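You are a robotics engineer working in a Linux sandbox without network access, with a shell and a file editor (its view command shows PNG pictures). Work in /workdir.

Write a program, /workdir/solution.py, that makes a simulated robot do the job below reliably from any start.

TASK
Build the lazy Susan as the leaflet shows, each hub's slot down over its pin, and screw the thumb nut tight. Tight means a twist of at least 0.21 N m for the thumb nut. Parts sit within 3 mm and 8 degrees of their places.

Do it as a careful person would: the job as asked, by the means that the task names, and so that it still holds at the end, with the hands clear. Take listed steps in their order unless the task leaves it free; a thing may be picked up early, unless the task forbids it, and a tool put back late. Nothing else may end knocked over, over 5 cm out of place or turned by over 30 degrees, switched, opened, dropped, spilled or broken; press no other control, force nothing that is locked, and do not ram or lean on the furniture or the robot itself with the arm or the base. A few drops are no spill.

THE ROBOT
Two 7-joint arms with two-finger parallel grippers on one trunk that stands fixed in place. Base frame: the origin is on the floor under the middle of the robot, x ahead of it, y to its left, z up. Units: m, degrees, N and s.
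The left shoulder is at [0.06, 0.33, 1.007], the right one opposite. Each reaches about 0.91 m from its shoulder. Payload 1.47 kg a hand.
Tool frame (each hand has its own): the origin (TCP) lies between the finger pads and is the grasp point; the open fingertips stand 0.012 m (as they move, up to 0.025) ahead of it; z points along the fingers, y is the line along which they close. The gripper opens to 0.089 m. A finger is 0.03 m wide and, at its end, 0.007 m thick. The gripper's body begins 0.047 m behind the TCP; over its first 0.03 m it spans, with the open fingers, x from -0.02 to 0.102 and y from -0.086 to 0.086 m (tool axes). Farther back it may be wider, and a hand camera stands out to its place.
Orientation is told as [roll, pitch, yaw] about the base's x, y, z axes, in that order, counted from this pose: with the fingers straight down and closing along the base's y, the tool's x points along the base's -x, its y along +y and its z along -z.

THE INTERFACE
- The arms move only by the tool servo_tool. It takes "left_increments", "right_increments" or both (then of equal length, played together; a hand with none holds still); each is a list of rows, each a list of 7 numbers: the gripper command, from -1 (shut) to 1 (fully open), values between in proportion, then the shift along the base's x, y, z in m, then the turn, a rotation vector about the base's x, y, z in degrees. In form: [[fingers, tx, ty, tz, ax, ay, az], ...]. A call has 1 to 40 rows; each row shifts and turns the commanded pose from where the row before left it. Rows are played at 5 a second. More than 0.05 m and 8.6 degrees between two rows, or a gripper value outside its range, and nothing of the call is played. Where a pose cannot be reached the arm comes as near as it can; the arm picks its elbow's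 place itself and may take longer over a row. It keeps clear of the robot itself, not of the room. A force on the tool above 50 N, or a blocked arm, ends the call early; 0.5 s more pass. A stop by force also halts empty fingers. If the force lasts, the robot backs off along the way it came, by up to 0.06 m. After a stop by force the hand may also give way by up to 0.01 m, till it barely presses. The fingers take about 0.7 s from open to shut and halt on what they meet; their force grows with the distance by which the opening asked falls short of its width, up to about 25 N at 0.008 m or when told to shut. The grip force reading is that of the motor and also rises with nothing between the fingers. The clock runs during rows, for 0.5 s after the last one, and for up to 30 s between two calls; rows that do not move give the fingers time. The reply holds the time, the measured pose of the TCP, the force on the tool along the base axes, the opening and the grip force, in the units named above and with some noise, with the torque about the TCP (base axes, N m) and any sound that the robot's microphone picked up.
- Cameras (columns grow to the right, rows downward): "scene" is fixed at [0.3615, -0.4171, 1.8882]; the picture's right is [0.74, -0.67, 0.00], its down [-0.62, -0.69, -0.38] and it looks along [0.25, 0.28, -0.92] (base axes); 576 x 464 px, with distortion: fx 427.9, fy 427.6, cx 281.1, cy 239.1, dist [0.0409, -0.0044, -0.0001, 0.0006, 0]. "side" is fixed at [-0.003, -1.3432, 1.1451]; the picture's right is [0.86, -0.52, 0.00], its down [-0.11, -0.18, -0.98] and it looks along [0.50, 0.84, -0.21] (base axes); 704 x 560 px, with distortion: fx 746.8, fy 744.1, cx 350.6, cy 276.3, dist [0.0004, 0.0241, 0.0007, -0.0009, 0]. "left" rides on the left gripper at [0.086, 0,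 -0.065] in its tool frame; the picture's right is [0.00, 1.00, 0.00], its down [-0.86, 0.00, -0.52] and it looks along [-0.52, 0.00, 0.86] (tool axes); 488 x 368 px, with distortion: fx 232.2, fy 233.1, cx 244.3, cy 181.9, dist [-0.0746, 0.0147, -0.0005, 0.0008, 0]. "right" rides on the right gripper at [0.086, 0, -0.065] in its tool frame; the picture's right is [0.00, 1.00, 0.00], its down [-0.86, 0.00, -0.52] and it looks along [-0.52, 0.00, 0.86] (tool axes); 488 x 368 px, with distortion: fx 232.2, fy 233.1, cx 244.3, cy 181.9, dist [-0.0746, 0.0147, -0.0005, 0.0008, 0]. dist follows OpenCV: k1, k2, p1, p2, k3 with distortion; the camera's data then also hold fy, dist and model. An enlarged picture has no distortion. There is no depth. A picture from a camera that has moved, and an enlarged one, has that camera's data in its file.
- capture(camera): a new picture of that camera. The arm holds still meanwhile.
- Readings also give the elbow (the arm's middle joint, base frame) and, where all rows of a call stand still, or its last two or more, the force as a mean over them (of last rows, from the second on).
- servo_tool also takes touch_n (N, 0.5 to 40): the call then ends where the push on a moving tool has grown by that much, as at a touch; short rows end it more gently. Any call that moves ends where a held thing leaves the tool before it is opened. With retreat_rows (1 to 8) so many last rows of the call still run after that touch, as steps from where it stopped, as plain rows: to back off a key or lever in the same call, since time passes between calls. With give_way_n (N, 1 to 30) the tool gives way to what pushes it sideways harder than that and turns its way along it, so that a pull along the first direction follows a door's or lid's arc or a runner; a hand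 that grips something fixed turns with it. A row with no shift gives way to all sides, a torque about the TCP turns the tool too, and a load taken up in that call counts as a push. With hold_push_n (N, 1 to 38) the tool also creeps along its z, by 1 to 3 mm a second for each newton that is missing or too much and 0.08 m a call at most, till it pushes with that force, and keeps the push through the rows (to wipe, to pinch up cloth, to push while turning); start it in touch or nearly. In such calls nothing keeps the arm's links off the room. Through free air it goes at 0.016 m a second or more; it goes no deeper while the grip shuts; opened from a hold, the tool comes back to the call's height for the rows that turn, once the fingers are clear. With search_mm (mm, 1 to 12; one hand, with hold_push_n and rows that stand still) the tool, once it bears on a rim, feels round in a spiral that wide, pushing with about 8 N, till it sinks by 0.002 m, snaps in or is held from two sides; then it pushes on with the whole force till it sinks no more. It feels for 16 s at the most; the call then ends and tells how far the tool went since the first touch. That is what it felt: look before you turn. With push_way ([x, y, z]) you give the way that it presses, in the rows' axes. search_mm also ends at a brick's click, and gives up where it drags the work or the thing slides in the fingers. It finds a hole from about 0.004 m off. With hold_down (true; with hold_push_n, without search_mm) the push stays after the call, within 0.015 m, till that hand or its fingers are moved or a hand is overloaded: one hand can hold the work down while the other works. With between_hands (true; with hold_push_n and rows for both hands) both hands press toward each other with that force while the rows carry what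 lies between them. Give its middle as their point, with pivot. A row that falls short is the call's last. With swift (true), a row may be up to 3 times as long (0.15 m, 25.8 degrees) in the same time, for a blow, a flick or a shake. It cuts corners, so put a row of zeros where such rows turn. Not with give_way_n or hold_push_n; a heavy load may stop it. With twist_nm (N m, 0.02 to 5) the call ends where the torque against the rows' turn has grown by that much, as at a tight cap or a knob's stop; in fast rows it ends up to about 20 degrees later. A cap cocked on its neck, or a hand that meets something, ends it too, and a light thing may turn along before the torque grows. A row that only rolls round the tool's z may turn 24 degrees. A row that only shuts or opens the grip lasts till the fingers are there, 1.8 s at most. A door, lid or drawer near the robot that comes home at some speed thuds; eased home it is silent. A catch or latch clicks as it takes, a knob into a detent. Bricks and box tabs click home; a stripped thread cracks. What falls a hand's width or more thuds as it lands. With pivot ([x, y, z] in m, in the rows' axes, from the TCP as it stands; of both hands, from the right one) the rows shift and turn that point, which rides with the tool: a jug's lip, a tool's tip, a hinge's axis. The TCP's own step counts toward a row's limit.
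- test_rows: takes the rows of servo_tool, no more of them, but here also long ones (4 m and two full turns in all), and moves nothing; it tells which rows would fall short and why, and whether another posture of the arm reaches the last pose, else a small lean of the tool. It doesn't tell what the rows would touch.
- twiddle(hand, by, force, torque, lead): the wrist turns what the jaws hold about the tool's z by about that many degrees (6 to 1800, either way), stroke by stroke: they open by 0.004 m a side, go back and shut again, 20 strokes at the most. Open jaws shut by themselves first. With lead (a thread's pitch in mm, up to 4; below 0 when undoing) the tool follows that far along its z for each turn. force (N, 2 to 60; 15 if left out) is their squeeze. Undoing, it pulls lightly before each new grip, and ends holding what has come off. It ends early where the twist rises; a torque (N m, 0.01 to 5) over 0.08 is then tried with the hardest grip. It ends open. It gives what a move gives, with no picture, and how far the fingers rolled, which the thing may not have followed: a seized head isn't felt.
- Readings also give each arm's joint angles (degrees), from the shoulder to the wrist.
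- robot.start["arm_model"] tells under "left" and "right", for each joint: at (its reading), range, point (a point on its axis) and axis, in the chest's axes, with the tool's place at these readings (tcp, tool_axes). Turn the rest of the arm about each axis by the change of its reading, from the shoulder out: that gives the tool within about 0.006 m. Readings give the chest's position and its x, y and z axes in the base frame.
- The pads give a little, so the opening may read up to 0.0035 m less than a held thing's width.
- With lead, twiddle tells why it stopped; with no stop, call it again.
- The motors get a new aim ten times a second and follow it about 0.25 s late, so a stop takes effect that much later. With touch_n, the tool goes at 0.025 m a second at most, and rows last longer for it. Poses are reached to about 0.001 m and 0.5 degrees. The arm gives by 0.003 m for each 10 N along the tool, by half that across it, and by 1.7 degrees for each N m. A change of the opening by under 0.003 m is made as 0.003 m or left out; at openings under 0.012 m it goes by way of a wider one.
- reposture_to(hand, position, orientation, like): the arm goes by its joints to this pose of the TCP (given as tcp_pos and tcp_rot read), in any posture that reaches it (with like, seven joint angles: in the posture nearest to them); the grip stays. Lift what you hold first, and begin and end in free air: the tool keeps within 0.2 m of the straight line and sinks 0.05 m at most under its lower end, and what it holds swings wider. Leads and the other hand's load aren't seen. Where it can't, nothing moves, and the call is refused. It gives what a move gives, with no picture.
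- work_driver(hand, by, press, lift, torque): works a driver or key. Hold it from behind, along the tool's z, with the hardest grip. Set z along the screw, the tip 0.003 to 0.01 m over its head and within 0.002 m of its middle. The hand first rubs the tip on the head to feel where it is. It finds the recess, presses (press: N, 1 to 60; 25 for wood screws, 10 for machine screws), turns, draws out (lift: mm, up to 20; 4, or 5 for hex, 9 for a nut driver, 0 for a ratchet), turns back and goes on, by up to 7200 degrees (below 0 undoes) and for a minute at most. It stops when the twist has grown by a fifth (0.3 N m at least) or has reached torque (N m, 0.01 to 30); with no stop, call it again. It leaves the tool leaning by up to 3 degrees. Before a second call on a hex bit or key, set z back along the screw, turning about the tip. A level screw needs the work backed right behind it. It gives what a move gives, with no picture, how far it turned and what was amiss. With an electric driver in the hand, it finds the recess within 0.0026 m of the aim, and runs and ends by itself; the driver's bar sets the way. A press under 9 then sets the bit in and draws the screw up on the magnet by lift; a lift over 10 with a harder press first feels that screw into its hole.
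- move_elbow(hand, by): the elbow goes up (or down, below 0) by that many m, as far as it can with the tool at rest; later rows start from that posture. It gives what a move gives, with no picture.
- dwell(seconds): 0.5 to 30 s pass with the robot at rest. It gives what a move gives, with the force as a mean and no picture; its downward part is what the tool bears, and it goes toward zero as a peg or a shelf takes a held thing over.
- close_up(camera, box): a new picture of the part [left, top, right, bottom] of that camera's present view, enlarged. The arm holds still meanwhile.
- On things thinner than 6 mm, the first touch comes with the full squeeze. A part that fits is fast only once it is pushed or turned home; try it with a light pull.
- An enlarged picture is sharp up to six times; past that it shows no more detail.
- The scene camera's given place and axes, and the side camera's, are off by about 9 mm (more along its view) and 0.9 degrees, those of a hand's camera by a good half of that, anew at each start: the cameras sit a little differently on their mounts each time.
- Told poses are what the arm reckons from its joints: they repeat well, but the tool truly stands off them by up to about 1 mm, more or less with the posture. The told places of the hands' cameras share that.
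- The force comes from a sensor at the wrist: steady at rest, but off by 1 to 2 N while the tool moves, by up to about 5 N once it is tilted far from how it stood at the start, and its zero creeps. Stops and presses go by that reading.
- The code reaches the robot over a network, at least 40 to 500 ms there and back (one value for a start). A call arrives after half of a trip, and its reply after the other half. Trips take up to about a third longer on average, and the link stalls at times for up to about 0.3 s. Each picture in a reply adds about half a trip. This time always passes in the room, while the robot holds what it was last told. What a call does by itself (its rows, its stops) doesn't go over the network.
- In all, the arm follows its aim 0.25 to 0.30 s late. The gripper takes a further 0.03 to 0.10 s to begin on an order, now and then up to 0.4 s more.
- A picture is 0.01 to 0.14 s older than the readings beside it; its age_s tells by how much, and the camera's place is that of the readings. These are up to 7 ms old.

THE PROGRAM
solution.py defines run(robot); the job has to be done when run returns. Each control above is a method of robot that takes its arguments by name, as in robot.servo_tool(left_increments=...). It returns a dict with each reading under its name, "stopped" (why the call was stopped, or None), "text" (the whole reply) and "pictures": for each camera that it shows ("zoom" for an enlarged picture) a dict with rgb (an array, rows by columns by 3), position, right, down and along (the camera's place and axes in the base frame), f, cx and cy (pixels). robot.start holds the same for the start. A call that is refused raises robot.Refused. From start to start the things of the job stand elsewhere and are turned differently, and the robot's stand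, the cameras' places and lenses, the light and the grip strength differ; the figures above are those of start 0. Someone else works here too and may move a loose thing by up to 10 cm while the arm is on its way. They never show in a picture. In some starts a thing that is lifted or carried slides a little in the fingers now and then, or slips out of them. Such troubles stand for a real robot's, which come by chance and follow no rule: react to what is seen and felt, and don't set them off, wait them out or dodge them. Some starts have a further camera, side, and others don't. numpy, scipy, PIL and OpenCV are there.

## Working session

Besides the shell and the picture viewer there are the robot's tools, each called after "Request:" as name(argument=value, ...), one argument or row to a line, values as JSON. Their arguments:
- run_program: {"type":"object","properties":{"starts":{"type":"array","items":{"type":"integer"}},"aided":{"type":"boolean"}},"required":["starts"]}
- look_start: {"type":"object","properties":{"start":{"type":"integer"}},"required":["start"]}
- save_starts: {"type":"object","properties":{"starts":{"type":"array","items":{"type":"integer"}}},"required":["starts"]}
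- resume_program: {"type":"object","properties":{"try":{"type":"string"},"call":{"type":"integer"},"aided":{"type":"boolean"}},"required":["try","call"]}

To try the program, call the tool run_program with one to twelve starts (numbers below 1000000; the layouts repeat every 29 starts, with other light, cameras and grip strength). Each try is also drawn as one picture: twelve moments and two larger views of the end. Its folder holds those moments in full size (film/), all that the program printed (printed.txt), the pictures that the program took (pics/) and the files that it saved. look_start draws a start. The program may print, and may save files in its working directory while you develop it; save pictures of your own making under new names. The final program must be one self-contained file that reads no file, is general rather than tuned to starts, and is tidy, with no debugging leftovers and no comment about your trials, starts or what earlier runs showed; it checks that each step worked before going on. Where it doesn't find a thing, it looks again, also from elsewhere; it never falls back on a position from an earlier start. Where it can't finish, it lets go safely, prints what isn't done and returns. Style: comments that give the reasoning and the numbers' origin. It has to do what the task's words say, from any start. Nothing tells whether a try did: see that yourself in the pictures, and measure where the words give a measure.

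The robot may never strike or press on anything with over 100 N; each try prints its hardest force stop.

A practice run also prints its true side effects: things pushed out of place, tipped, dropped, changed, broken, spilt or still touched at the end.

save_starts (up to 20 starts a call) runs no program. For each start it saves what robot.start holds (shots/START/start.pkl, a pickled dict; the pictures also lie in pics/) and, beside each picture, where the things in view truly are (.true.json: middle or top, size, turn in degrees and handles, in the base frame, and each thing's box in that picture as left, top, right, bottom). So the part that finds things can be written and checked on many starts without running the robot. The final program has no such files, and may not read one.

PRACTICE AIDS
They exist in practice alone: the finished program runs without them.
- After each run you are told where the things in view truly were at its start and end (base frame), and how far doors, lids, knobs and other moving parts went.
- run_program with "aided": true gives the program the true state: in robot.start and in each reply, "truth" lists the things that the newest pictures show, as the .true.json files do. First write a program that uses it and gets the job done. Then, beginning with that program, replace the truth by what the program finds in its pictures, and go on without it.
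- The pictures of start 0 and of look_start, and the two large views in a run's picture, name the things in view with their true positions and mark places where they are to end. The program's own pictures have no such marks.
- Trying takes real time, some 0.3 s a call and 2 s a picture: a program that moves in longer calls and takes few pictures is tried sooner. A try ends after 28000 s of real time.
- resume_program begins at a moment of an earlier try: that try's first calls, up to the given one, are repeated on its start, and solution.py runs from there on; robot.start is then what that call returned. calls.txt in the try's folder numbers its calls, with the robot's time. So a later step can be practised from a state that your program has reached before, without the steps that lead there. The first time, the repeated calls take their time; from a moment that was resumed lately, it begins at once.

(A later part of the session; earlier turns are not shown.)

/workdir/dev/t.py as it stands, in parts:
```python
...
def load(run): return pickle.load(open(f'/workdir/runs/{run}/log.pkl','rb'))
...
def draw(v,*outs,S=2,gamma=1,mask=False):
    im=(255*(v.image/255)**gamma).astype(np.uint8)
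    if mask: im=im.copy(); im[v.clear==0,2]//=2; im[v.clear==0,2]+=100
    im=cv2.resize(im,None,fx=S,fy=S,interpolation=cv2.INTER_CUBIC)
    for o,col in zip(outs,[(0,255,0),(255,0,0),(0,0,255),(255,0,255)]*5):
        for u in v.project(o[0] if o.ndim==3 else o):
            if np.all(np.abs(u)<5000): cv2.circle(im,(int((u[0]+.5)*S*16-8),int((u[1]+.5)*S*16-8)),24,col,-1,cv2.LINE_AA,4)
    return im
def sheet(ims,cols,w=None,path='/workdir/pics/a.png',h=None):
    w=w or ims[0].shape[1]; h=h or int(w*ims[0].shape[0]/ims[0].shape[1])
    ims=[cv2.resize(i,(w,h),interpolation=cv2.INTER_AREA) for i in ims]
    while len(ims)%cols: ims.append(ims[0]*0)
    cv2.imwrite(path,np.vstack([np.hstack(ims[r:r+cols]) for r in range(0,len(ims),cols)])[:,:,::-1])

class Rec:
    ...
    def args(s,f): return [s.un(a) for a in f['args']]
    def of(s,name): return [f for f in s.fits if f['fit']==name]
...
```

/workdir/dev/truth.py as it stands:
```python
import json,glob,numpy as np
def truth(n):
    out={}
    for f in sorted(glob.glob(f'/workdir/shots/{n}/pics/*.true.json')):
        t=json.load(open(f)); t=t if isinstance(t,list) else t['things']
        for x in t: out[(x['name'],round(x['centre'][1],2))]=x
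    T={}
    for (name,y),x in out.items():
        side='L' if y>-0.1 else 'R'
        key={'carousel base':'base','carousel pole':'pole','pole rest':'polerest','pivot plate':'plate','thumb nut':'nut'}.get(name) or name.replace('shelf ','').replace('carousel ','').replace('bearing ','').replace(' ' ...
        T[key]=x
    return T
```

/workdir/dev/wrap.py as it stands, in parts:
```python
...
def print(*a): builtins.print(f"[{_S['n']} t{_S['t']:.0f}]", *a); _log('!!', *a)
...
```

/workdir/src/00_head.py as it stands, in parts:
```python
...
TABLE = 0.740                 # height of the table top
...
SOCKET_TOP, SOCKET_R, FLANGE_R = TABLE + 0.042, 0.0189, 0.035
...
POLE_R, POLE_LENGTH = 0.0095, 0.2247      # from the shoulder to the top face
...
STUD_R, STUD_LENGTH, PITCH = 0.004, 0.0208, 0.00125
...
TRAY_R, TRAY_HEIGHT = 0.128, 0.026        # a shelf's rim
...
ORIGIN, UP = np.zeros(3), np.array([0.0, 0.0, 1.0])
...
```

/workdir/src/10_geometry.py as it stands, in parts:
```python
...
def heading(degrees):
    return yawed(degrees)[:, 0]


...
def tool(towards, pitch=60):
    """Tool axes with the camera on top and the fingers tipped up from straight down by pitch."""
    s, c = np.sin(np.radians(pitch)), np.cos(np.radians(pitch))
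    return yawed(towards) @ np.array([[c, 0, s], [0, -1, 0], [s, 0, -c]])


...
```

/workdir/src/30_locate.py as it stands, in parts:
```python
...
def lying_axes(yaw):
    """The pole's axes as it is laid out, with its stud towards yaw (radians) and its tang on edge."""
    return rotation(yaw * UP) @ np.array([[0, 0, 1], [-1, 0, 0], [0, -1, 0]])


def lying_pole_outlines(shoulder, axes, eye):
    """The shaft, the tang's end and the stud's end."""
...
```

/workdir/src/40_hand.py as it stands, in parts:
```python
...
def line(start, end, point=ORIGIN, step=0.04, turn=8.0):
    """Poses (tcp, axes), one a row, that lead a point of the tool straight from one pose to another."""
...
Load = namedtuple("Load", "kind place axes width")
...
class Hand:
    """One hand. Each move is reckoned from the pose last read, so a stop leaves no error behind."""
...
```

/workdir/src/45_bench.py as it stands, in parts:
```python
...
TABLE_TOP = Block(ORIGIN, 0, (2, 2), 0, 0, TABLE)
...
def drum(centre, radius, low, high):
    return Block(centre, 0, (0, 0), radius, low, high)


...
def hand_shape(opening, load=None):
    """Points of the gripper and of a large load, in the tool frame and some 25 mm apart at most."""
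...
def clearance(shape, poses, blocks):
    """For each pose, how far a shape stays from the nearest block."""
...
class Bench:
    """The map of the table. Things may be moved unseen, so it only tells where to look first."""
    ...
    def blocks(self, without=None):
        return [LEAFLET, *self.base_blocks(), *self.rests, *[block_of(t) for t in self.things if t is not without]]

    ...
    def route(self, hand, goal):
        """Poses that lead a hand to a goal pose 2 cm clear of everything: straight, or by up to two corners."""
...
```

```bash
cd /workdir; sed -n 300,560p src/50_job.py; cat dev/wrap.py; cat dev/lg.sh dev/c.sh; cat dev/t.py; ls; ls tries 2>/dev/null | tail -30
```

```text
            self.park(self.left)
        self.watch_hole(self.left, hole)
        # The tail goes 9.5 mm between the pads, so high up that their upper corners stay off the pole.
        tail = np.array([0.006, 0, fingertip(2 * PIN_R)]) - 0.0095 * tool(0).T @ heading(0)
        for tolerance in (0.0014, 0.0014, 0.0016, 0.002, 0.0022):
            hand.order = 0.05
            self.travel(hand, hole - 0.075 * heading(yaw), tool(yaw), tail)
            centre = hole + (self.pin_depth - 0.0345) * heading(yaw)
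            lookers = [self.left] if self.pin_depth > PIN_THROUGH else [hand, self.left]
            seen, middle, axes, share = locate_pin_in_hole([h.look(centre, 0.04) for h in lookers], hole, yaw, self.pin_depth)
            if share < 0.5:
                self.pin_depth = None
                raise Mishap("the pin is not to be seen in its hole")
            out = (middle - seen) @ heading(yaw)
            if abs(out) < tolerance:
                self.pin_depth, self.pin_yaw = None, azimuth(axes[:, 2])
                return
            if hand in lookers:
                hole = seen
            # Shutting swings the pin square to the pads.
            hanging = pin_axes(np.radians(yaw), np.arcsin(axes[2, 2]))
            middle = at_height(hole + out * heading(yaw), hole[2] + middle[2] - seen[2])
            end, grip = middle - PIN_HALF * hanging[:, 2], swing(heading(yaw), hanging[:, 2]) @ tool(yaw)
            hand.order = 0.02
            hand.go(end - 0.006 * heading(yaw), grip, tail)
            hand.aim(end, grip, tail)
            hand.grasp("pin", middle, hanging, 2 * PIN_R)
            hand.aim(at_height(middle, hole[2] - 0.0002), tool(yaw), hand.load.place)
            short = hand.feel(hole, 4, hand.load.place, 0.002)
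            self.pin_depth = PIN_HALF + POLE_R + np.sign(out) * short
            hand.release(0.012)
            hand.shift(-0.02 * heading(yaw))
        raise Mishap("the pin does not slide home")

    def fit_pin(self, height):
        hole = self.bench.socket + height * UP
        if self.pin_depth is None:
            self.start_pin(hole)
        self.centre_pin(hole)
        self.wanted.remove("pin")

    # ------------------------------------------------------------ parts that go over the pole

    def see_top(self, hand, bare):
        """The pole leans in its socket as the last touch left it, by up to 8 mm at its top."""
        top, share = locate_pole_top(hand.look(self.bench.top + 0.008 * UP, 0.04), self.bench.top, bare, 0.015)
        if share < 0.55:
            raise Mishap("the pole's top is not where it was seen")
        self.bench.top = at_height(top, self.bench.top[2])

    def hover(self, hand, towards, point):
        """Go to where the camera sees the pole's top past a held part."""
        self.travel(hand, self.bench.top + (STUD_LENGTH + 0.014) * UP - 0.07 * heading(towards), tool(towards), point)

    def bring_over(self, hand, towards):
        """Hold the part upright 5 mm over the stud's tip."""
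        kind = hand.load.kind
        self.hover(hand, towards, hand.load.place)
        foot, axes = hand.held()
        foot, axes, share = locate_held(hand.look(foot + ROUND[kind].height * UP, 0.04), kind, foot, axes)
        if share < 0.55:
            raise Mishap(f"the {kind} has shifted too far in the fingers")
        hand.saw_held(foot, axes)
        if kind != "shelf":
            self.see_top(hand, bare=kind != "nut")
        upright = swing(hand.held()[1][:, 2], UP) @ hand.axes
        hand.go(self.bench.top + (STUD_LENGTH + 0.012) * UP, upright, hand.load.place)
        hand.aim(self.bench.top + (STUD_LENGTH + 0.005) * UP, upright, hand.load.place)

    def on_axis(self, z):
        """The point of the leaning pole's axis at a height."""
        socket, top = self.bench.socket, self.bench.top
        return socket + (top - socket) * (z - socket[2]) / (top[2] - socket[2])

    def leave(self, hand):
        hand.release()
        hand.shift(0.03 * UP - 0.06 * heading(azimuth(hand.axes[:, 2])))

    def lower(self, hand, seat):
        """Lead the held part down till it bears on something. Tells whether the pole is in its bore."""
        kind, top = hand.load.kind, self.bench.top[2]
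        rim = top + STUD_LENGTH * (kind == "plate")
        for _ in range(4):
            entering = hand.held()[0][2] > top - 0.015
            if not entering or hand.feel(self.on_axis(max(seat - 0.004, top - 0.02)), 4, hand.load.place) < 0.004:
                if hand.held()[0][2] > seat + 0.004:
                    hand.feel(self.on_axis(seat - 0.004), 6, hand.load.place, 0.005)
            z = hand.held()[0][2]
            if z > rim - 0.004:
                return False
            if z < seat + (0.012 if kind == "hub" else 0.004):
                break
            # It has tipped in the pads and jams; a pull would draw the pole out of its socket. Rocked by
            # twice its play, it turns in the pads till it lies against one side, whichever way it was.
            play = min(np.degrees(0.001 / min(rim - z, ROUND[kind].height)), 8)
            middle = hand.load.place + min(rim - z, ROUND[kind].height) / 2 * hand.load.axes[:, 2]
            for tip in (2 * play, -play):
                hand.go(hand.at(middle), about(hand.axes[:, 1], tip) @ hand.axes, middle)
            hand.saw_held(hand.at(middle) - (hand.at(middle)[2] - z) * UP, swing(hand.held()[1][:, 2], UP) @ hand.held()[1])
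        return True

    def slide_on(self, kind, seat):
        """Lower a part down the pole till it bears on its seat (a height)."""
        hand, thing = self.choose(kind)
        towards = hand.facing(self.bench.socket)
        if kind == "shelf":
            # A shelf hides the pole from the camera above it, so the look comes first.
            hand.order = 0.05
            self.hover(hand, towards, low_corner(0.05))
            self.see_top(hand, bare=True)
        self.fetch_round(hand, thing)
        if kind == "hub":
            towards += wrap(self.pin_yaw - azimuth(tool(towards) @ hand.load.axes[:, 0]), 180)
        for _ in range(3):
            self.bring_over(hand, towards)
            if self.lower(hand, seat):
                break
            hand.go(self.on_axis(self.bench.top[2] + STUD_LENGTH + 0.014), None, hand.load.place, 0.015)
        else:
            raise Mishap(f"the {kind} does not go over the pole")
        for turn in (5, -10, 15, -20) * (kind == "hub"):
            if not 0.004 < hand.held()[0][2] - seat < 0.012:
                break
            # The hub rides on its pin: turn it a little and try again.
            hand.go(self.on_axis(seat + 0.012), yawed(turn) @ hand.axes, hand.load.place)
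            hand.feel(self.on_axis(seat - 0.004), 6, hand.load.place, 0.002)
        seated = abs(hand.held()[0][2] - seat) < 0.004
        self.leave(hand)
        if not seated:
            raise Unfinished(f"the {kind} does not come down to its seat")
        radius, height = (TRAY_R, TRAY_HEIGHT) if kind == "shelf" else (ROUND[kind].radius, ROUND[kind].height)
        self.bench.stack.append(drum(ORIGIN, radius, seat, seat + height))
        self.wanted.remove(kind)

    # ------------------------------------------------------------ the thumb nut

    def turn_about(self, hand, place, point, start, end, pitch, settle):
        steps = np.linspace(start, end, int(abs(end - start) / 8) + 2)[1:]
        hand.play([(place - tool(a, pitch) @ point, tool(a, pitch)) for a in steps], settle)

    def stroke_range(self, hand, place, point, pitch):
        """The azimuths between which the hand can swing about the nut with its elbow well bent."""
        middle, ends = hand.facing(place), []
        for way in (5, -5):
            joints, towards = ELBOW_UP, middle
            while abs(towards - middle) < 45:
                joints = hand.arm.solve(place - tool(towards + way, pitch) @ point, tool(towards + way, pitch), joints)
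                if joints is None or joints[3] < 60:
                    break
                towards += way
            ends.append(towards)
        return ends

    def start_nut(self):
        """Set the nut on the stud and give it its first turn in the same grip, so that the thread takes it."""
        hand, thing = self.choose("nut")
        self.fetch_round(hand, thing)
        start, end = self.stroke_range(hand, self.bench.top + STUD_LENGTH * UP, hand.load.place, 60)
        self.bring_over(hand, start)
        tip = self.bench.top + STUD_LENGTH * UP
        if not 0.002 < hand.feel(tip - 0.007 * UP, 2, hand.load.place, 0.001) < 0.012:
            hand.shift(0.02 * UP)
            raise Mishap("the nut does not meet the stud")
        foot, turned = hand.held()[0] - 0.0003 * UP, yawed(end - start) @ hand.axes
        hand.play(line(hand.pose, (foot - turned @ hand.load.place, turned), hand.load.place))
        print("pull", hand.force, hand.feel(hand.tcp + 0.004 * UP, 2, step=0.001), hand.force)
        hand.go(foot, None, hand.load.place)
        self.leave(hand)
        self.wanted.remove("nut")
        return at_height(foot, tip[2] - 0.001)

    def tighten_nut(self, foot):
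        """Stroke by stroke, with the fingers nearly level so that the nut lies well between the pads."""
        hand, pitch = self.right, 82
        self.park(self.left)
        point = np.array([-0.015, 0, 0.012]) - tool(0, pitch).T @ (0.008 * UP)
        start, end = self.stroke_range(hand, foot, point, pitch)
        hand.order = 0.044
        self.travel(hand, foot - 0.04 * heading(start), tool(start, pitch), point)
        hand.go(foot, None, point, 0.01)
        seated, turns, twists = self.bench.top[2] + ROUND["plate"].height, 0.0, []
        while turns < 12:
            place = at_height(foot, max(foot[2] - PITCH * turns, seated))
            self.turn_about(hand, place, point, azimuth(hand.axes[:, 2]), start, pitch, 3)
            idle = hand.moment[2]
            hand.grasp("nut", place, np.eye(3), 2 * ROUND["nut"].radius)
            # The twist rises within 5 degrees and is read well only at rest: short steps for the last turn.
            stops = np.linspace(start, end, 2 if turns < 5.4 else round((start - end) / 13) + 1)
            for a, b in zip(stops, stops[1:]):
                self.turn_about(hand, hand.at(point), point, a, b, pitch, 4)
                if hand.moment[2] - idle > TIGHT + 0.09:
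                    break
            turns += (start - b) / 360
            # The sensor's zero changes with the posture, so the twist is what goes when the fingers open.
            loaded = hand.moment[2]
            hand.release(0.012)
            twists.append(loaded - hand.moment[2])
            # It is read to 0.015 N m. Weak fingers slip early; then the mean of three strokes has to do.
            if twists[-1] > TIGHT + 0.05 or sum(twists[-3:]) / 3 > TIGHT + 0.015:
                hand.shift(0.03 * UP - 0.06 * heading(b))
                print(f"The thumb nut took {twists[-1]:.2f} N m.")
                return
        raise Unfinished("the thumb nut does not come tight")

    def fit_nut(self):
        self.tighten_nut(self.start_nut())

    # ------------------------------------------------------------ the whole

    def steps(self):
        yield "look over the table", self.survey
        for hand in (self.right, self.left):
            yield f"check the {hand.side} camera", partial(self.calibrate, hand)
        yield "stand the pole in the base", self.stand_pole
        for tier, height in zip(("lower", "upper"), HOLE_HEIGHTS):
            yield f"fit the {tier} pin", partial(self.fit_pin, height)
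            seat = SOCKET_TOP + height - HUB_DROP
            for kind in ("hub", "ring", "shelf", "collar"):
                yield f"fit the {tier} {kind}", partial(self.slide_on, kind, seat)
                seat += ROUND[kind].height
        yield "fit the pivot plate", partial(self.slide_on, "plate", SOCKET_TOP + POLE_LENGTH)
        yield "screw the thumb nut tight", self.fit_nut

    def empty_hands(self):
        for hand in self.hands:
            if hand.load:
                self.put_back(hand)

    def attempt(self, name, step):
        for _ in range(6):
            try:
                self.empty_hands()
                return step()
            except Mishap as mishap:
                print(f"{name}: {mishap}")
        raise Unfinished("six attempts failed")


def run(robot):
    job = Job(robot)
    steps = list(job.steps())
    try:
        while steps:
            job.attempt(*steps[0])
            steps.pop(0)
        print("The lazy Susan is built.")
    except (Unfinished, robot.Refused) as trouble:
        print(f"Stopped: {trouble}. Not done: {', '.join(name for name, _ in steps)}.")
    try:
        job.empty_hands()
        for hand in job.hands:
            job.park(hand)
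    except (Mishap, robot.Refused) as trouble:
        print(f"The hands are not parked: {trouble}")


# ================= development wrapper (not part of the final program)
import builtins, pickle, traceback, time as _time, warnings
warnings.simplefilter('ignore')
np.set_printoptions(precision=4, suppress=True, linewidth=220)
_LOG = open('log.txt', 'w'); _REC = open('rec.pkl', 'wb'); _S = dict(n=0, t=0, T={})
def _log(*a): builtins.print(*a, file=_LOG, flush=True)
def print(*a): builtins.print(f"[{_S['n']} t{_S['t']:.0f}]", *a); _log('!!', *a)
def _rec(x): pickle.dump(x, _REC); _REC.flush()
def _short(x):
    if isinstance(x, View): return f'V{x.n}'
    if isinstance(x, np.ndarray): return 'R' + str(turn_of(x).round(1)) if x.shape == (3, 3) else str(x)
    if isinstance(x, (float, np.floating)): return f'{x:.3f}'
    if isinstance(x, (list, tuple)): return '(' + ' '.join(_short(y) for y in x) + ')'
    return str(x)
def _pack(x):
    if isinstance(x, View): return dict(view=x.n, opening=x.opening, mount=x.mount0)
    return [_pack(y) for y in x] if isinstance(x, list) else x
_vinit = View.__init__
def _vi(self, picture, opening, mount):
    _vinit(self, picture, opening, mount); self.n = picture.get('n'); self.mount0 = mount
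View.__init__ = _vi
def _wrap(name):
    f = globals()[name]
    def g(*a, **k):
        packed = [_pack(x) for x in a]; r = f(*a, **k)
        _rec(dict(fit=name, args=packed, kw=k, out=r, T=dict(_S['T']), n=_S['n']))
        _log('  ~', name, _short(a[0]), a[1] if isinstance(a[1], str) else '', '->', _short(r)); return r
    globals()[name] = g
for _n in [n for n in list(globals()) if n.startswith(('locate_', 'calibrate_on_base'))]: _wrap(_n)
_upd = Bench.update
def _u(self, view, *a, **k):
    r = _upd(self, view, *a, **k); _log('  ~ map', view.n, ' '.join(f'{t.kind}({t.place[0]:.3f},{t.place[1]:.3f};{t.score:.2f})' for t in r)); return r
Bench.update = _u
class _Robot:
    def __init__(s, r): s.r = r; s.start = r.start; s.Refused = r.Refused; s.note(r.start)
    def note(s, r):
        for t in r.get('truth', []):
            for k in [k for k, o in _S['T'].items() if o['name'] == t['name'] and (t['name'] in ('carousel base', 'carousel pole', 'pole rest', 'pivot plate', 'thumb nut') or np.linalg.norm(np.subtract(o['centre'], t['centre'])) < 0.004)]: del _S['T'][k]
            _S['T'][(t['name'], _S['n'], tuple(t['centre']))] = t
    def __getattr__(s, name):
        def call(**k):
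            try: r = getattr(s.r, name)(**k)
            except s.Refused as e: _log('REFUSED', name, e); raise
            _S['n'] += 1; _S['t'] = r.get('time', _S['t']); s.note(r)
            for cam, p in r.get('pictures', {}).items():
                p['n'] = _S['n']; q = dict(p); q['rgb'] = cv2.imencode('.png', p['rgb'])[1]; q['cam'] = k.get('camera'); q['truth'] = r.get('truth'); _rec(dict(pic=q))
                if r.get('truth') and cam == 'zoom':
                    c = np.array(p['position']); d = np.array(p['along'])
                    near = sorted([t for t in r['truth'] if 'rest' not in t['name']], key=lambda t: np.linalg.norm(t['centre'] - c - 0.12 * d))[:2]
                    _log(_S['n'], 'zoom', k['camera'][0], ' '.join(f"{t['name'].split()[-1]}{t['centre']}y{t['yaw']:.0f}t{t['tilt']}" for t in near))
            h = k.get('hand') or ('left' if 'left_increments' in k else 'right')
            if h + '_tcp_pos' in r and name not in ('capture', 'close_up'):
                R = Rotation.from_euler('xyz', r[h + '_tcp_rot'], degrees=True).as_matrix() @ FINGERS_DOWN
                ex = [l[:110] for l in r['text'].split('\n') if l and not l.startswith(('left_', 'right_', 'time', 'chest')) and 'stops so far' not in l and 'joints allow' not in l]
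                _log(_S['n'], f"t{r['time']:.0f}", name[:4], h[0], len(k.get(h + '_increments', [])), np.array(r[h + '_tcp_pos']), f'az{azimuth(R[:, 2]):.0f}', 'F', r[h + '_ft_force'], 'M', r[h + '_moment'][2], 'o', r[h + '_opening'],
                     np.round(r[h + '_joint angles']).astype(int), 'touch' if 'touch_n' in k else '', ex or '')
            return r
        return call
_att = Job.attempt
def _a(self, name, step):
    if STOP and STOP in name: raise Unfinished('dev stop')
    _log('==', name); _att(self, name, step)
Job.attempt = _a
_run = run
def run(robot):
    try: _run(_Robot(robot))
    except Exception: builtins.print(traceback.format_exc()[-900:]); _log(traceback.format_exc())
    builtins.print(f"calls {_S['n']} time {_S['t']:.0f} cpu {_time.process_time():.0f}")
#!/bin/bash
# lg.sh run from-regex to-regex
sed -n "/$2/,/$3/p" /workdir/runs/$1/log.txt | sed -E 's/serv //; s/\["?(left|right) joints allow[^]]*\]"?\]?//; s/  +/ /g; s/\[ /[/g; s/, /,/g' | cut -c1-${4:-170}
#!/bin/bash
# c.sh run regex before after [width] : context round the first match, joints dropped
grep -m${6:-1} -B$3 -A$4 -E "$2" /workdir/runs/$1/log.txt | sed -E 's/serv //; s/\["?(left|right) joints allow[^]]*\]"?\]?//; s/  +/ /g; s/\[ /[/g; s/, /,/g; s/\[-?[0-9]+ -?[0-9]+ -?[0-9]+ [0-9]+ -?[0-9]+ -?[0-9]+ -?[0-9]+\]//; s/stopped in row/stop/; s/the force on the tool changed by as much as/F/' | cut -c1-${5:-150}
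import glob,pickle,sys,time
for f in sorted(glob.glob('/workdir/src/*.py')): exec(compile(open(f).read(),f,'exec'))
np.set_printoptions(precision=4,suppress=True,linewidth=200)
sys.path.insert(0,'/workdir/dev')
from truth import truth
STARTS=(0,3,5,9,12,16,21,26)
def load(run): return pickle.load(open(f'/workdir/runs/{run}/log.pkl','rb'))
def view(p,m=None): return View(p,p['state'][p['cam']+'_opening'] if 'state' in p else p['opening'],np.zeros(7) if m is None else m)
def draw(v,*outs,S=2,gamma=1,mask=False):
    im=(255*(v.image/255)**gamma).astype(np.uint8)
    if mask: im=im.copy(); im[v.clear==0,2]//=2; im[v.clear==0,2]+=100
    im=cv2.resize(im,None,fx=S,fy=S,interpolation=cv2.INTER_CUBIC)
    for o,col in zip(outs,[(0,255,0),(255,0,0),(0,0,255),(255,0,255)]*5):
        for u in v.project(o[0] if o.ndim==3 else o):
            if np.all(np.abs(u)<5000): cv2.circle(im,(int((u[0]+.5)*S*16-8),int((u[1]+.5)*S*16-8)),24,col,-1,cv2.LINE_AA,4)
    return im
def sheet(ims,cols,w=None,path='/workdir/pics/a.png',h=None):
    w=w or ims[0].shape[1]; h=h or int(w*ims[0].shape[0]/ims[0].shape[1])
    ims=[cv2.resize(i,(w,h),interpolation=cv2.INTER_AREA) for i in ims]
    while len(ims)%cols: ims.append(ims[0]*0)
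    cv2.imwrite(path,np.vstack([np.hstack(ims[r:r+cols]) for r in range(0,len(ims),cols)])[:,:,::-1])

class Rec:
    def __init__(s,run):
        s.pics={}; s.fits=[]
        with open(f'/workdir/runs/{run}/rec.pkl','rb') as f:
            while True:
                try: x=pickle.load(f)
                except Exception: break
                if 'pic' in x: s.pics[x['pic']['n']]=x['pic']
                else: s.fits.append(x)
    def pic(s,n):
        p=dict(s.pics[n]); p['rgb']=cv2.imdecode(p['rgb'],1); return p
    def un(s,x):
        if isinstance(x,dict) and 'view' in x:
            v=View(s.pic(x['view']),x['opening'],x['mount']); v.n=x['view']; return v
        return [s.un(y) for y in x] if isinstance(x,list) else x
    def args(s,f): return [s.un(a) for a in f['args']]
    def of(s,name): return [f for f in s.fits if f['fit']==name]
def label(im,t):
    im=np.ascontiguousarray(im); cv2.putText(im,str(t),(4,int(im.shape[1]/28)),0,im.shape[1]/800,(255,255,0),max(1,im.shape[1]//480)); return im
build.sh
dev
mk.sh
mont.py
pics
runs
shots
solution.py
src
start0
```

```bash
cd /workdir; ls runs | tail -14; for s in 5 7 10 11 12; do echo "== $s"; grep '!!' runs/033_start$s/log.txt | cut -c1-160; done; dev/c.sh 033_start5 "no free way" 14 3
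```

```text
032_start11
032_start13
032_start6
032_start8
033_start0
033_start10
033_start11
033_start12
033_start13
033_start14
033_start3
033_start5
033_start7
033_start9
== 5
!! fit the upper shelf: no free way for the right hand
!! fit the upper shelf: no free way for the right hand
!! fit the upper shelf: no free way for the right hand
!! fit the upper shelf: no free way for the right hand
!! fit the upper shelf: no free way for the right hand
!! fit the upper shelf: no free way for the right hand
!! Stopped: six attempts failed. Not done: fit the upper shelf, fit the upper collar, fit the pivot plate, screw the thumb nut tight.
== 7
!! stand the pole in the base: the tang and the socket are not to be seen
!! stand the pole in the base: the pole's ends are not to be told
!! stand the pole in the base: the tang and the socket are not to be seen
!! stand the pole in the base: the pole's ends are not to be told
!! stand the pole in the base: the pole's ends are not to be told
!! stand the pole in the base: the pole's ends are not to be told
!! Stopped: six attempts failed. Not done: stand the pole in the base, fit the lower pin, fit the lower hub, fit the lower ring, fit the lower shelf, fit the lo
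== 10
!! fit the upper hub: the hub is not where it was seen
!! fit the upper hub: the hub is not where it was seen
!! Stopped: the plate does not come down to its seat. Not done: fit the pivot plate, screw the thumb nut tight.
== 11
!! fit the upper pin: the pin slipped out of the fingers
!! fit the upper pin: the fingers met something beside the pin
!! fit the upper pin: the fingers met something beside the pin
!! fit the upper pin: the fingers met something beside the pin
!! fit the upper pin: the fingers met something beside the pin
!! fit the upper pin: the fingers met something beside the pin
!! Stopped: six attempts failed. Not done: fit the upper pin, fit the upper hub, fit the upper ring, fit the upper shelf, fit the upper collar, fit the pivot pl
== 12
!! Stopped: the shelf does not come down to its seat. Not done: fit the lower shelf, fit the lower collar, fit the upper pin, fit the upper hub, fit the upper r
260 t589 l 13 [0.549 0.3197 0.8895] az-0 F [1.0,0.3,-0.6] M -0.04 o 0.0564  
261 t592 r 7 [0.5943 -0.2569 0.8798] az18 F [0.1,0.0,0.6] M 0.03 o 0.05  
262 t594 r 8 [0.6572 -0.1413 1.0659] az18 F [0.4,0.3,0.4] M 0.01 o 0.05  
263 zoom r ring[0.735,-0.117,0.937]y-109t0 hub[0.735,-0.117,0.922]y-93t0
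 ~ locate_pole_top V263 -> ([0.7345 -0.1165 1.0071] 0.974)
264 t599 r 12 [0.7622 -0.449 0.8351] az-10 F [0.6,0.4,0.4] M -0.02 o 0.0601  
 ~ map 265 shelf(0.845,-0.465;0.95)
266 t602 r 4 [0.8321 -0.4629 0.8239] az-10 F [0.7,0.2,0.7] M 0.0 o 0.05  
267 zoom r shelf[0.846,-0.465,0.755]y-91t0 nut[0.641,-0.543,0.747]y-90t0
 ~ locate_lying V267 shelf -> ([0.8463 -0.4649 0.74 ] 0.950)
268 t605 r 3 [0.8348 -0.4623 0.8105] az-10 F [0.6,0.3,0.7] M 0.0 o 0.05  
269 t608 r 11 [0.8338 -0.4636 0.7764] az-10 F [0.5,0.2,0.8] M 0.01 o 0.05  touch 
270 t610 r 3 [0.8338 -0.4635 0.7765] az-10 F [0.8,0.2,0.7] M 0.06 o 0.0336  
271 t612 r 6 [0.8339 -0.4632 0.8209] az-10 F [0.5,0.1,-2.0] M 0.02 o 0.0336  
!! fit the upper shelf: no free way for the right hand
272 t615 r 3 [0.8335 -0.4637 0.8065] az-10 F [0.2,0.4,-1.9] M -0.01 o 0.0336  
273 t619 r 14 [0.8343 -0.4637 0.7765] az-10 F [0.9,0.1,0.1] M -0.07 o 0.0336  touch ['stop 13 (right hand): F was asked; the commanded pose now ']
274 t621 r 3 [0.8342 -0.4637 0.7765] az-10 F [0.7,0.3,0.5] M 0.0 o 0.0452  
```

```bash
cd /workdir; dev/lg.sh 033_start7 "== stand" "xxxx" 150 | grep -v "^[0-9]* t[0-9]* [rl] " | head -60
```

```text
== stand the pole in the base
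 ~ map 28 hub(0.571,0.123;0.98) ring(0.562,0.191;0.95) pin(0.676,-0.264;0.85) pole(0.560,-0.099;0.80) pin(0.705,0.054;0.63) shelf(0.752,0.222;0.71)
29 zoom r pole[0.558,-0.1,0.759]y5t90 base[0.737,-0.105,0.761]y-92t0
 ~ locate_lying_pole V29 -> ([0.559 -0.1005 0.759 ] 94.673 [0.9171 0.3815 0.2653])
 ~ locate_lying_pole V29 -> ([0.5592 -0.1012 0.759 ] 274.902 [0.9217 0.6045 0.592 ])
31 t68 repo r 0 [0.5593 -0.1012 0.9094] az-175 F [0.0,0.0,0.0] M 0.0 o 0.0339 [20 37 3 73 5 91 107] 
 ~ locate_lying_pole V33 -> ([0.559 -0.1002 0.759 ] 275.140 [0.8559 0.6883 0.1487])
45 zoom l base[0.796,-0.099,0.761]y-91t0 pole[0.736,-0.106,0.933]y95t0
47 zoom l pin[0.703,0.054,0.757]y-76t90 base[0.796,-0.099,0.761]y-91t0
 ~ locate_tang (V45 V47) -> ([0.7358 -0.1074 0.8229] R[-0.2 0.2 5.9] [0.7478 -0.111 0.7835] -1.964 0.047)
!! stand the pole in the base: the tang and the socket are not to be seen
55 t125 repo r 0 [0.5492 -0.4393 0.8899] az0 F [0.1,-0.1,-0.1] M 0.02 o 0.0308 [-20 17 -7 154 -30 -53 7] 
 ~ map 58 hub(0.571,0.122;0.98) ring(0.562,0.191;0.94) pin(0.672,-0.264;0.84) pole(0.563,-0.099;0.77) pin(0.704,0.054;0.64) shelf(0.752,0.222;0.72)
59 zoom r pole[0.56,-0.099,0.759]y5t90 hub[0.57,-0.314,0.751]y-103t0
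 ~ locate_lying_pole V59 -> ([0.5604 -0.0993 0.759 ] 94.492 [0.9041 0.4171 0.2944])
 ~ locate_lying_pole V59 -> ([0.5588 -0.0993 0.759 ] 273.312 [0.6667 0.349 0.4679])
!! stand the pole in the base: the pole's ends are not to be told
 ~ map 60 hub(0.571,0.122;0.98) ring(0.562,0.191;0.94) pin(0.672,-0.264;0.83) pole(0.563,-0.099;0.77) pin(0.704,0.053;0.64) shelf(0.752,0.222;0.72)
61 zoom r pole[0.56,-0.099,0.759]y5t90 hub[0.57,-0.314,0.751]y-103t0
 ~ locate_lying_pole V61 -> ([0.5604 -0.0994 0.759 ] 94.497 [0.9181 0.4094 0.2453])
 ~ locate_lying_pole V61 -> ([0.5586 -0.0993 0.759 ] 273.344 [0.6739 0.3822 0.4684])
63 t142 repo r 0 [0.5586 -0.0994 0.9083] az-176 F [-0.5,0.0,-0.4] M -0.02 o 0.0339 [21 37 1 74 6 91 107] 
 ~ locate_lying_pole V65 -> ([0.5607 -0.0997 0.759 ] 274.967 [0.8279 0.5687 0.103 ])
77 zoom l base[0.796,-0.099,0.761]y-91t0 pole[0.735,-0.106,0.933]y100t0
79 zoom l pin[0.703,0.054,0.757]y-76t90 base[0.796,-0.099,0.761]y-91t0
 ~ locate_tang (V77 V79) -> ([0.7356 -0.1088 0.8225] R[-0.4 0. 10.3] [0.7449 -0.1122 0.783 ] -1.948 0.078)
!! stand the pole in the base: the tang and the socket are not to be seen
87 t200 repo r 0 [0.5496 -0.4397 0.8901] az0 F [-0.1,-0.2,-0.4] M 0.04 o 0.0308 [-20 17 -6 154 -30 -52 8] 
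 ~ map 89 hub(0.570,0.122;0.98) ring(0.561,0.191;0.95) pin(0.672,-0.264;0.84) pole(0.563,-0.096;0.80) pin(0.704,0.053;0.63) shelf(0.752,0.222;0.74)
90 zoom r pole[0.561,-0.098,0.759]y6t90 hub[0.57,-0.314,0.751]y-103t0
 ~ locate_lying_pole V90 -> ([0.5616 -0.0987 0.759 ] 95.234 [0.8887 0.4309 0.2453])
 ~ locate_lying_pole V90 -> ([0.5599 -0.0987 0.759 ] 273.927 [0.6256 0.3267 0.4876])
!! stand the pole in the base: the pole's ends are not to be told
 ~ map 91 hub(0.570,0.123;0.98) ring(0.561,0.191;0.94) pin(0.677,-0.263;0.84) pole(0.563,-0.096;0.80) pin(0.702,0.053;0.63) shelf(0.752,0.222;0.74)
92 zoom r pole[0.561,-0.098,0.759]y6t90 hub[0.57,-0.314,0.751]y-103t0
 ~ locate_lying_pole V92 -> ([0.5616 -0.0987 0.759 ] 95.254 [0.8903 0.4334 0.234 ])
 ~ locate_lying_pole V92 -> ([0.56 -0.0986 0.759 ] 273.881 [0.6234 0.3317 0.4899])
!! stand the pole in the base: the pole's ends are not to be told
 ~ map 93 hub(0.571,0.123;0.98) ring(0.562,0.191;0.94) pin(0.677,-0.263;0.85) pole(0.563,-0.096;0.79) pin(0.702,0.053;0.61) shelf(0.752,0.222;0.74)
94 zoom r pole[0.561,-0.098,0.759]y6t90 hub[0.57,-0.314,0.751]y-103t0
 ~ locate_lying_pole V94 -> ([0.5616 -0.0987 0.759 ] 95.243 [0.8887 0.4143 0.2438])
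 ~ locate_lying_pole V94 -> ([0.5598 -0.0988 0.759 ] 273.951 [0.6271 0.3469 0.4725])
!! stand the pole in the base: the pole's ends are not to be told
!! Stopped: six attempts failed. Not done: stand the pole in the base,fit the lower pin,fit the lower hub,fit the lower ring,fit the lower shelf,fit t
```

```bash
cd /workdir; cat > dev/q6.py <<'EOF'
from t import *
R=Rec('033_start7')
ims=[]
for f in R.of('locate_lying_pole'):
    v,middle,yaw,reach=R.args(f)
    if v.n not in (29,59) or yaw<200: continue
    m,y,s=f['out']; ax=lying_axes(np.radians(y))
    print(v.n,middle,yaw,m,y,s)
    ims.append(draw(v,*lying_pole_outlines(m-POLE_LENGTH/2*ax[:,2],ax,v.eye),S=2))
sheet(ims,1)
EOF
cd dev; python3 q6.py
```

```text
29 [ 0.56  -0.099  0.759] 276 [ 0.5592 -0.1012  0.759 ] 274.9015313104549 [0.9217 0.6045 0.592 ]
59 [ 0.563 -0.099  0.759] 276 [ 0.5588 -0.0993  0.759 ] 273.3116825183814 [0.6667 0.349  0.4679]
```

View /workdir/pics/a.png

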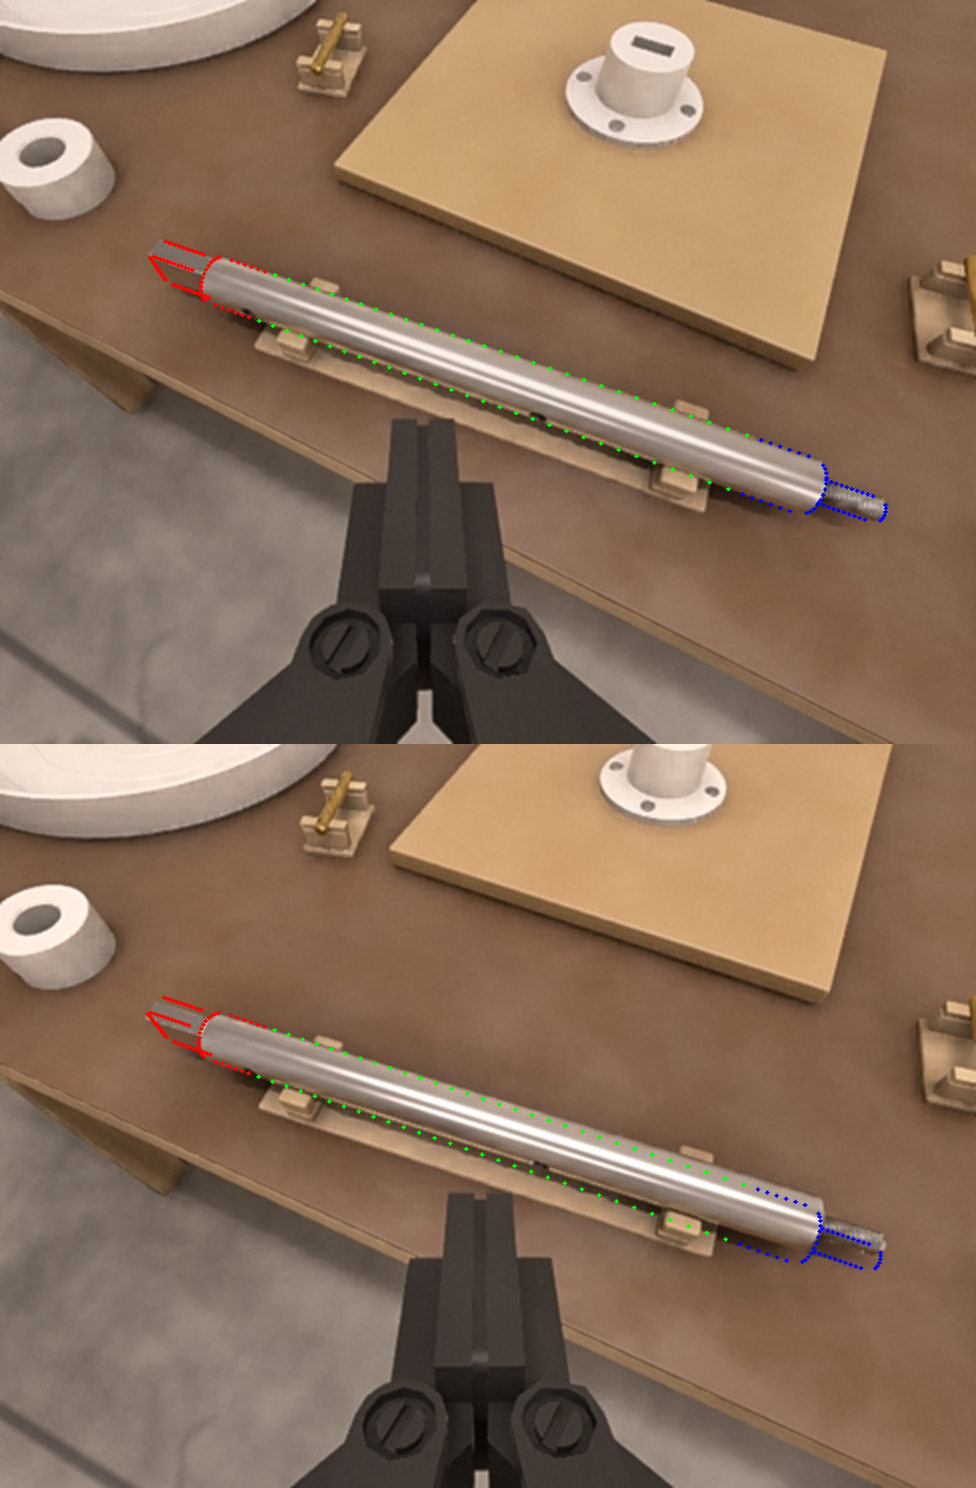

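```bash
cd /workdir; grep -E "~ map" runs/033_start5/log.txt | head -6 | cut -c1-260; grep -E "locate_lying_pole|locate_lying_pin" runs/033_start5/log.txt | cut -c1-120; cat > dev/q7.py <<'EOF'
from t import *
st=pickle.load(open('/workdir/shots/0/start.pkl','rb'))
class Rb: start=st
h=Hand(Rb,'right'); h.tcp=np.array([0.8339,-0.4632,0.8209]); h.axes=tool(-10); h.opening=0.0336; h.order=0
h.load=Load('shelf',h.axes.T@(np.array([0.8463,-0.4649,0.74+0.045])-h.tcp)*[1,0,1],h.axes.T,0.0336)
b=Bench(); b.socket=np.array([0.734,-0.117,SOCKET_TOP]); b.top=np.array([0.7345,-0.1165,1.0071])
b.stack=[drum(ORIGIN,0.012,TABLE,b.top[2]+STUD_LENGTH),drum(ORIGIN,TRAY_R,0.826,0.852),drum(ORIGIN,0.022,0.9115,0.9415)]
place=b.top+(STUD_LENGTH+0.014)*UP-0.07*heading(18); goal=(place-tool(18)@h.load.place,tool(18))
print(goal[0], h.arm.shoulder)
try: print([w[0] for w in b.route(h,goal)])
except Mishap as e: print(e)
shape=hand_shape(0.0336,h.load)
for via in ([0.8339,-0.4632,1.08],[0.72,-0.41,1.08],[0.682,-0.412,1.08]):
    via=(np.array(via),tool(-10))
    for a,c in ((h.pose,via),(via,goal)):
        P=line(a,c,step=0.03); out=np.array([t for t,_ in P])-h.arm.shoulder
        print(clearance(shape,P,b.blocks()+[TABLE_TOP]).round(3), (np.hypot(out[:,0],out[:,1])-0.8*out[:,2]-0.555).round(3))
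EOF
cd dev; python3 q7.py
```

```text
  ~ map 3 ring(0.550,0.215;0.94) hub(0.550,0.138;0.88) collar(0.589,0.305;0.87) shelf(0.749,0.226;0.99)
  ~ map 5 ring(0.550,0.213;0.96) collar(0.590,0.303;0.90) plate(0.556,0.379;0.85) pin(0.699,0.039;0.73) pole(0.566,-0.039;0.62) shelf(0.749,0.222;0.99)
  ~ map 8 hub(0.650,-0.386;0.97) ring(0.661,-0.285;0.95) collar(0.624,-0.468;0.89) nut(0.645,-0.544;0.79) pin(0.751,-0.290;0.74) shelf(0.848,-0.465;0.98)
  ~ map 10 hub(0.651,-0.387;0.96) ring(0.664,-0.284;0.95) pin(0.752,-0.290;0.85) collar(0.625,-0.469;0.85) pole(0.563,-0.072;0.80) shelf(0.851,-0.465;0.97)
  ~ map 27 hub(0.550,0.133;0.97) ring(0.550,0.213;0.93) pole(0.563,-0.057;0.80) ring(0.657,-0.283;0.68) pin(0.702,0.038;0.64) shelf(0.749,0.222;0.75)
  ~ map 57 pin(0.704,0.039;0.86) shelf(0.758,0.223;0.58)
  ~ locate_lying_pole V28  -> ([ 0.5617 -0.0622  0.759 ] 80.905 [0.8872 0.4795 0.2256])
  ~ locate_lying_pole V28  -> ([ 0.56   -0.0622  0.759 ] 259.949 [0.6993 0.5272 0.5788])
  ~ locate_lying_pole V32  -> ([ 0.5632 -0.0619  0.759 ] 261.530 [0.7174 0.6622 0.1022])
  ~ locate_lying_pin V58  -> ([0.7043 0.0384 0.7565] -21.923 0.940)
  ~ locate_lying_pin V60  -> ([0.7039 0.0384 0.7565] -21.981 0.869)
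  ~ locate_lying_pin V181  -> ([ 0.7498 -0.2912  0.7565] -2.788 0.988)
  ~ locate_lying_pin V183  -> ([ 0.7497 -0.2914  0.7565] -2.785 1.000)
[ 0.656  -0.142   1.0778] [ 0.06   -0.3298  1.007 ]
no free way for the right hand
[0.074 0.103 0.11  0.11  0.11  0.11  0.135 0.163 0.192] [0.356 0.333 0.31  0.287 0.264 0.241 0.218 0.195 0.172]
[0.188 0.16  0.132 0.104 0.088 0.06  0.034 0.015 0.015 0.015 0.014 0.014 0.014] [0.155 0.138 0.122 0.107 0.093 0.079 0.067 0.055 0.045 0.035 0.027 0.019 0.013]
[0.071 0.093 0.086 0.078 0.071 0.088 0.114 0.14  0.151 0.146] [0.346 0.314 0.281 0.248 0.215 0.182 0.15  0.117 0.084 0.051]
[0.118 0.101 0.074 0.049 0.022 0.015 0.015 0.014 0.014 0.014] [0.043 0.035 0.028 0.022 0.018 0.014 0.012 0.011 0.012 0.013]
[0.069 0.092 0.086 0.079 0.072 0.074 0.098 0.121 0.145 0.153 0.15 ] [0.346 0.313 0.279 0.246 0.213 0.18  0.147 0.113 0.08  0.047 0.014]
[0.123 0.102 0.08  0.053 0.028 0.015 0.015 0.014 0.014 0.014] [ 0.009  0.004  0.001 -0.001 -0.001 -0.001  0.001  0.004  0.008  0.013]
```

```bash
cd /workdir; dev/c.sh 033_start10 "hub is not where" 6 12 200; dev/c.sh 033_start11 "slipped" 8 16 170
```

```text
213 zoom r hub[0.664,-0.378,0.751]y-95t0 ring[0.671,-0.487,0.744]y-83t0
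 ~ locate_lying V213 hub -> ([0.6638 -0.377 0.74 ] 0.988)
 ~ locate_notch V213 -> (-4.622 0.433)
214 t400 r 4 [0.6529 -0.3784 0.81 ] az11 F [1.2,-0.2,1.6] M 0.07 o 0.0599  
215 zoom r hub[0.595,-0.346,0.751]y-102t0 ring[0.671,-0.487,0.744]y-83t0
 ~ locate_lying V215 hub -> ([0.6619 -0.3777 0.74 ] 0.125)
!! fit the upper hub: the hub is not where it was seen
216 t402 r 4 [0.5791 -0.3714 0.8352] az-4 F [0.9,-0.1,1.4] M 0.02 o 0.0599  
 ~ map 217 hub(0.595,-0.346;0.99) ring(0.671,-0.486;0.96) collar(0.661,-0.549;0.91) shelf(0.845,-0.441;0.99)
!! fit the upper hub: the hub is not where it was seen
218 t404 r 4 [0.5106 -0.3433 0.8346] az-2 F [0.7,0.0,1.1] M 0.0 o 0.0599  
 ~ map 219 hub(0.595,-0.345;0.99) ring(0.671,-0.486;0.96) collar(0.660,-0.548;0.87) nut(0.569,-0.528;0.81) shelf(0.839,-0.441;0.97)
220 zoom r hub[0.595,-0.346,0.751]y-102t0 ring[0.671,-0.487,0.744]y-83t0
 ~ locate_lying V220 hub -> ([0.5954 -0.3454 0.74 ] 1.000)
 ~ locate_notch V220 -> (-12.092 0.442)
221 t407 r 4 [0.5833 -0.3471 0.8095] az7 F [0.8,-0.1,1.2] M 0.03 o 0.0599  
222 zoom r hub[0.595,-0.346,0.751]y-102t0 ring[0.671,-0.487,0.744]y-83t0
 ~ locate_lying V222 hub -> ([0.5952 -0.3454 0.74 ] 1.000)
223 t409 r 3 [0.5838 -0.346 0.7962] az7 F [1.2,-0.2,1.7] M 0.05 o 0.0599  
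180 t337 r 5 [0.6507 -0.2787 0.7973] az-20 F [0.6,-0.4,-0.2] M 0.01 o 0.0173  
181 zoom r pin[0.666,-0.284,0.757]y-109t90 hub[0.655,-0.366,0.751]y-87t0
 ~ locate_lying_pin V181 -> ([0.6662 -0.2842 0.7565] -19.443 0.929)
182 t338 r 3 [0.6497 -0.2781 0.789 ] az-19 F [0.8,-0.3,-0.5] M -0.01 o 0.0173  
183 t340 r 8 [0.6511 -0.2781 0.7769] az-19 F [0.6,-0.2,-0.2] M 0.0 o 0.0173  touch 
184 t342 r 3 [0.6511 -0.2781 0.7769] az-19 F [0.9,-0.2,-0.3] M -0.02 o 0.0061  
185 t343 r 4 [0.6509 -0.2784 0.791 ] az-19 F [0.6,0.0,-0.4] M -0.03 o 0.0061  
186 t345 r 4 [0.6502 -0.2784 0.8615] az-19 F [0.8,-0.1,-0.3] M -0.02 o 0.0  ['stop 4 (right hand): the held thing left the tool; the commanded pose is now the measured on
!! fit the upper pin: the pin slipped out of the fingers
187 t347 r 6 [0.5203 -0.26 0.8994] az9 F [0.3,-0.2,-0.3] M 0.03 o 0.0  
 ~ map 188 hub(0.654,-0.365;0.99) collar(0.557,-0.474;0.81) pin(0.657,-0.292;0.49)
189 t351 r 5 [0.5721 -0.2982 0.8349] az4 F [0.9,-0.2,-0.5] M 0.02 o 0.0201  
 ~ map 190 hub(0.654,-0.365;0.99) collar(0.556,-0.475;0.74) pin(0.659,-0.296;0.49)
191 zoom r pin[0.662,-0.296,0.751]y-132t69 hub[0.655,-0.366,0.751]y-87t0
 ~ locate_lying_pin V191 -> ([0.6593 -0.297 0.7565] -76.733 0.655)
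192 t358 r 13 [0.656 -0.2798 0.7979] az-77 F [0.4,-0.3,-0.3] M -0.04 o 0.0167  
193 zoom r pin[0.662,-0.296,0.751]y-132t69 hub[0.655,-0.366,0.751]y-87t0
 ~ locate_lying_pin V193 -> ([0.6648 -0.2882 0.7565] -79.677 0.547)
194 t359 r 4 [0.6615 -0.2723 0.7889] az-80 F [0.7,-0.5,-0.2] M -0.07 o 0.0167  
195 t360 r 3 [0.6622 -0.2706 0.7889] az-80 F [0.2,-0.3,-0.1] M -0.03 o 0.0167  
196 t362 r 3 [0.6619 -0.2722 0.7901] az-80 F [0.6,0.0,0.0] M -0.08 o 0.0167  
197 t363 r 9 [0.6619 -0.2717 0.7833] az-80 F [0.8,-0.6,0.1] M -0.09 o 0.0167  touch ['stop 6 (right hand): F was asked; the commanded pose now l']
198 t365 r 3 [0.6612 -0.2713 0.8035] az-80 F [0.7,-0.5,-0.2] M -0.08 o 0.0167  
!! fit the upper pin: the fingers met something beside the pin
199 t368 r 12 [0.5511 -0.4403 0.8901] az0 F [0.9,-0.3,-0.2] M 0.03 o 0.0167  
```

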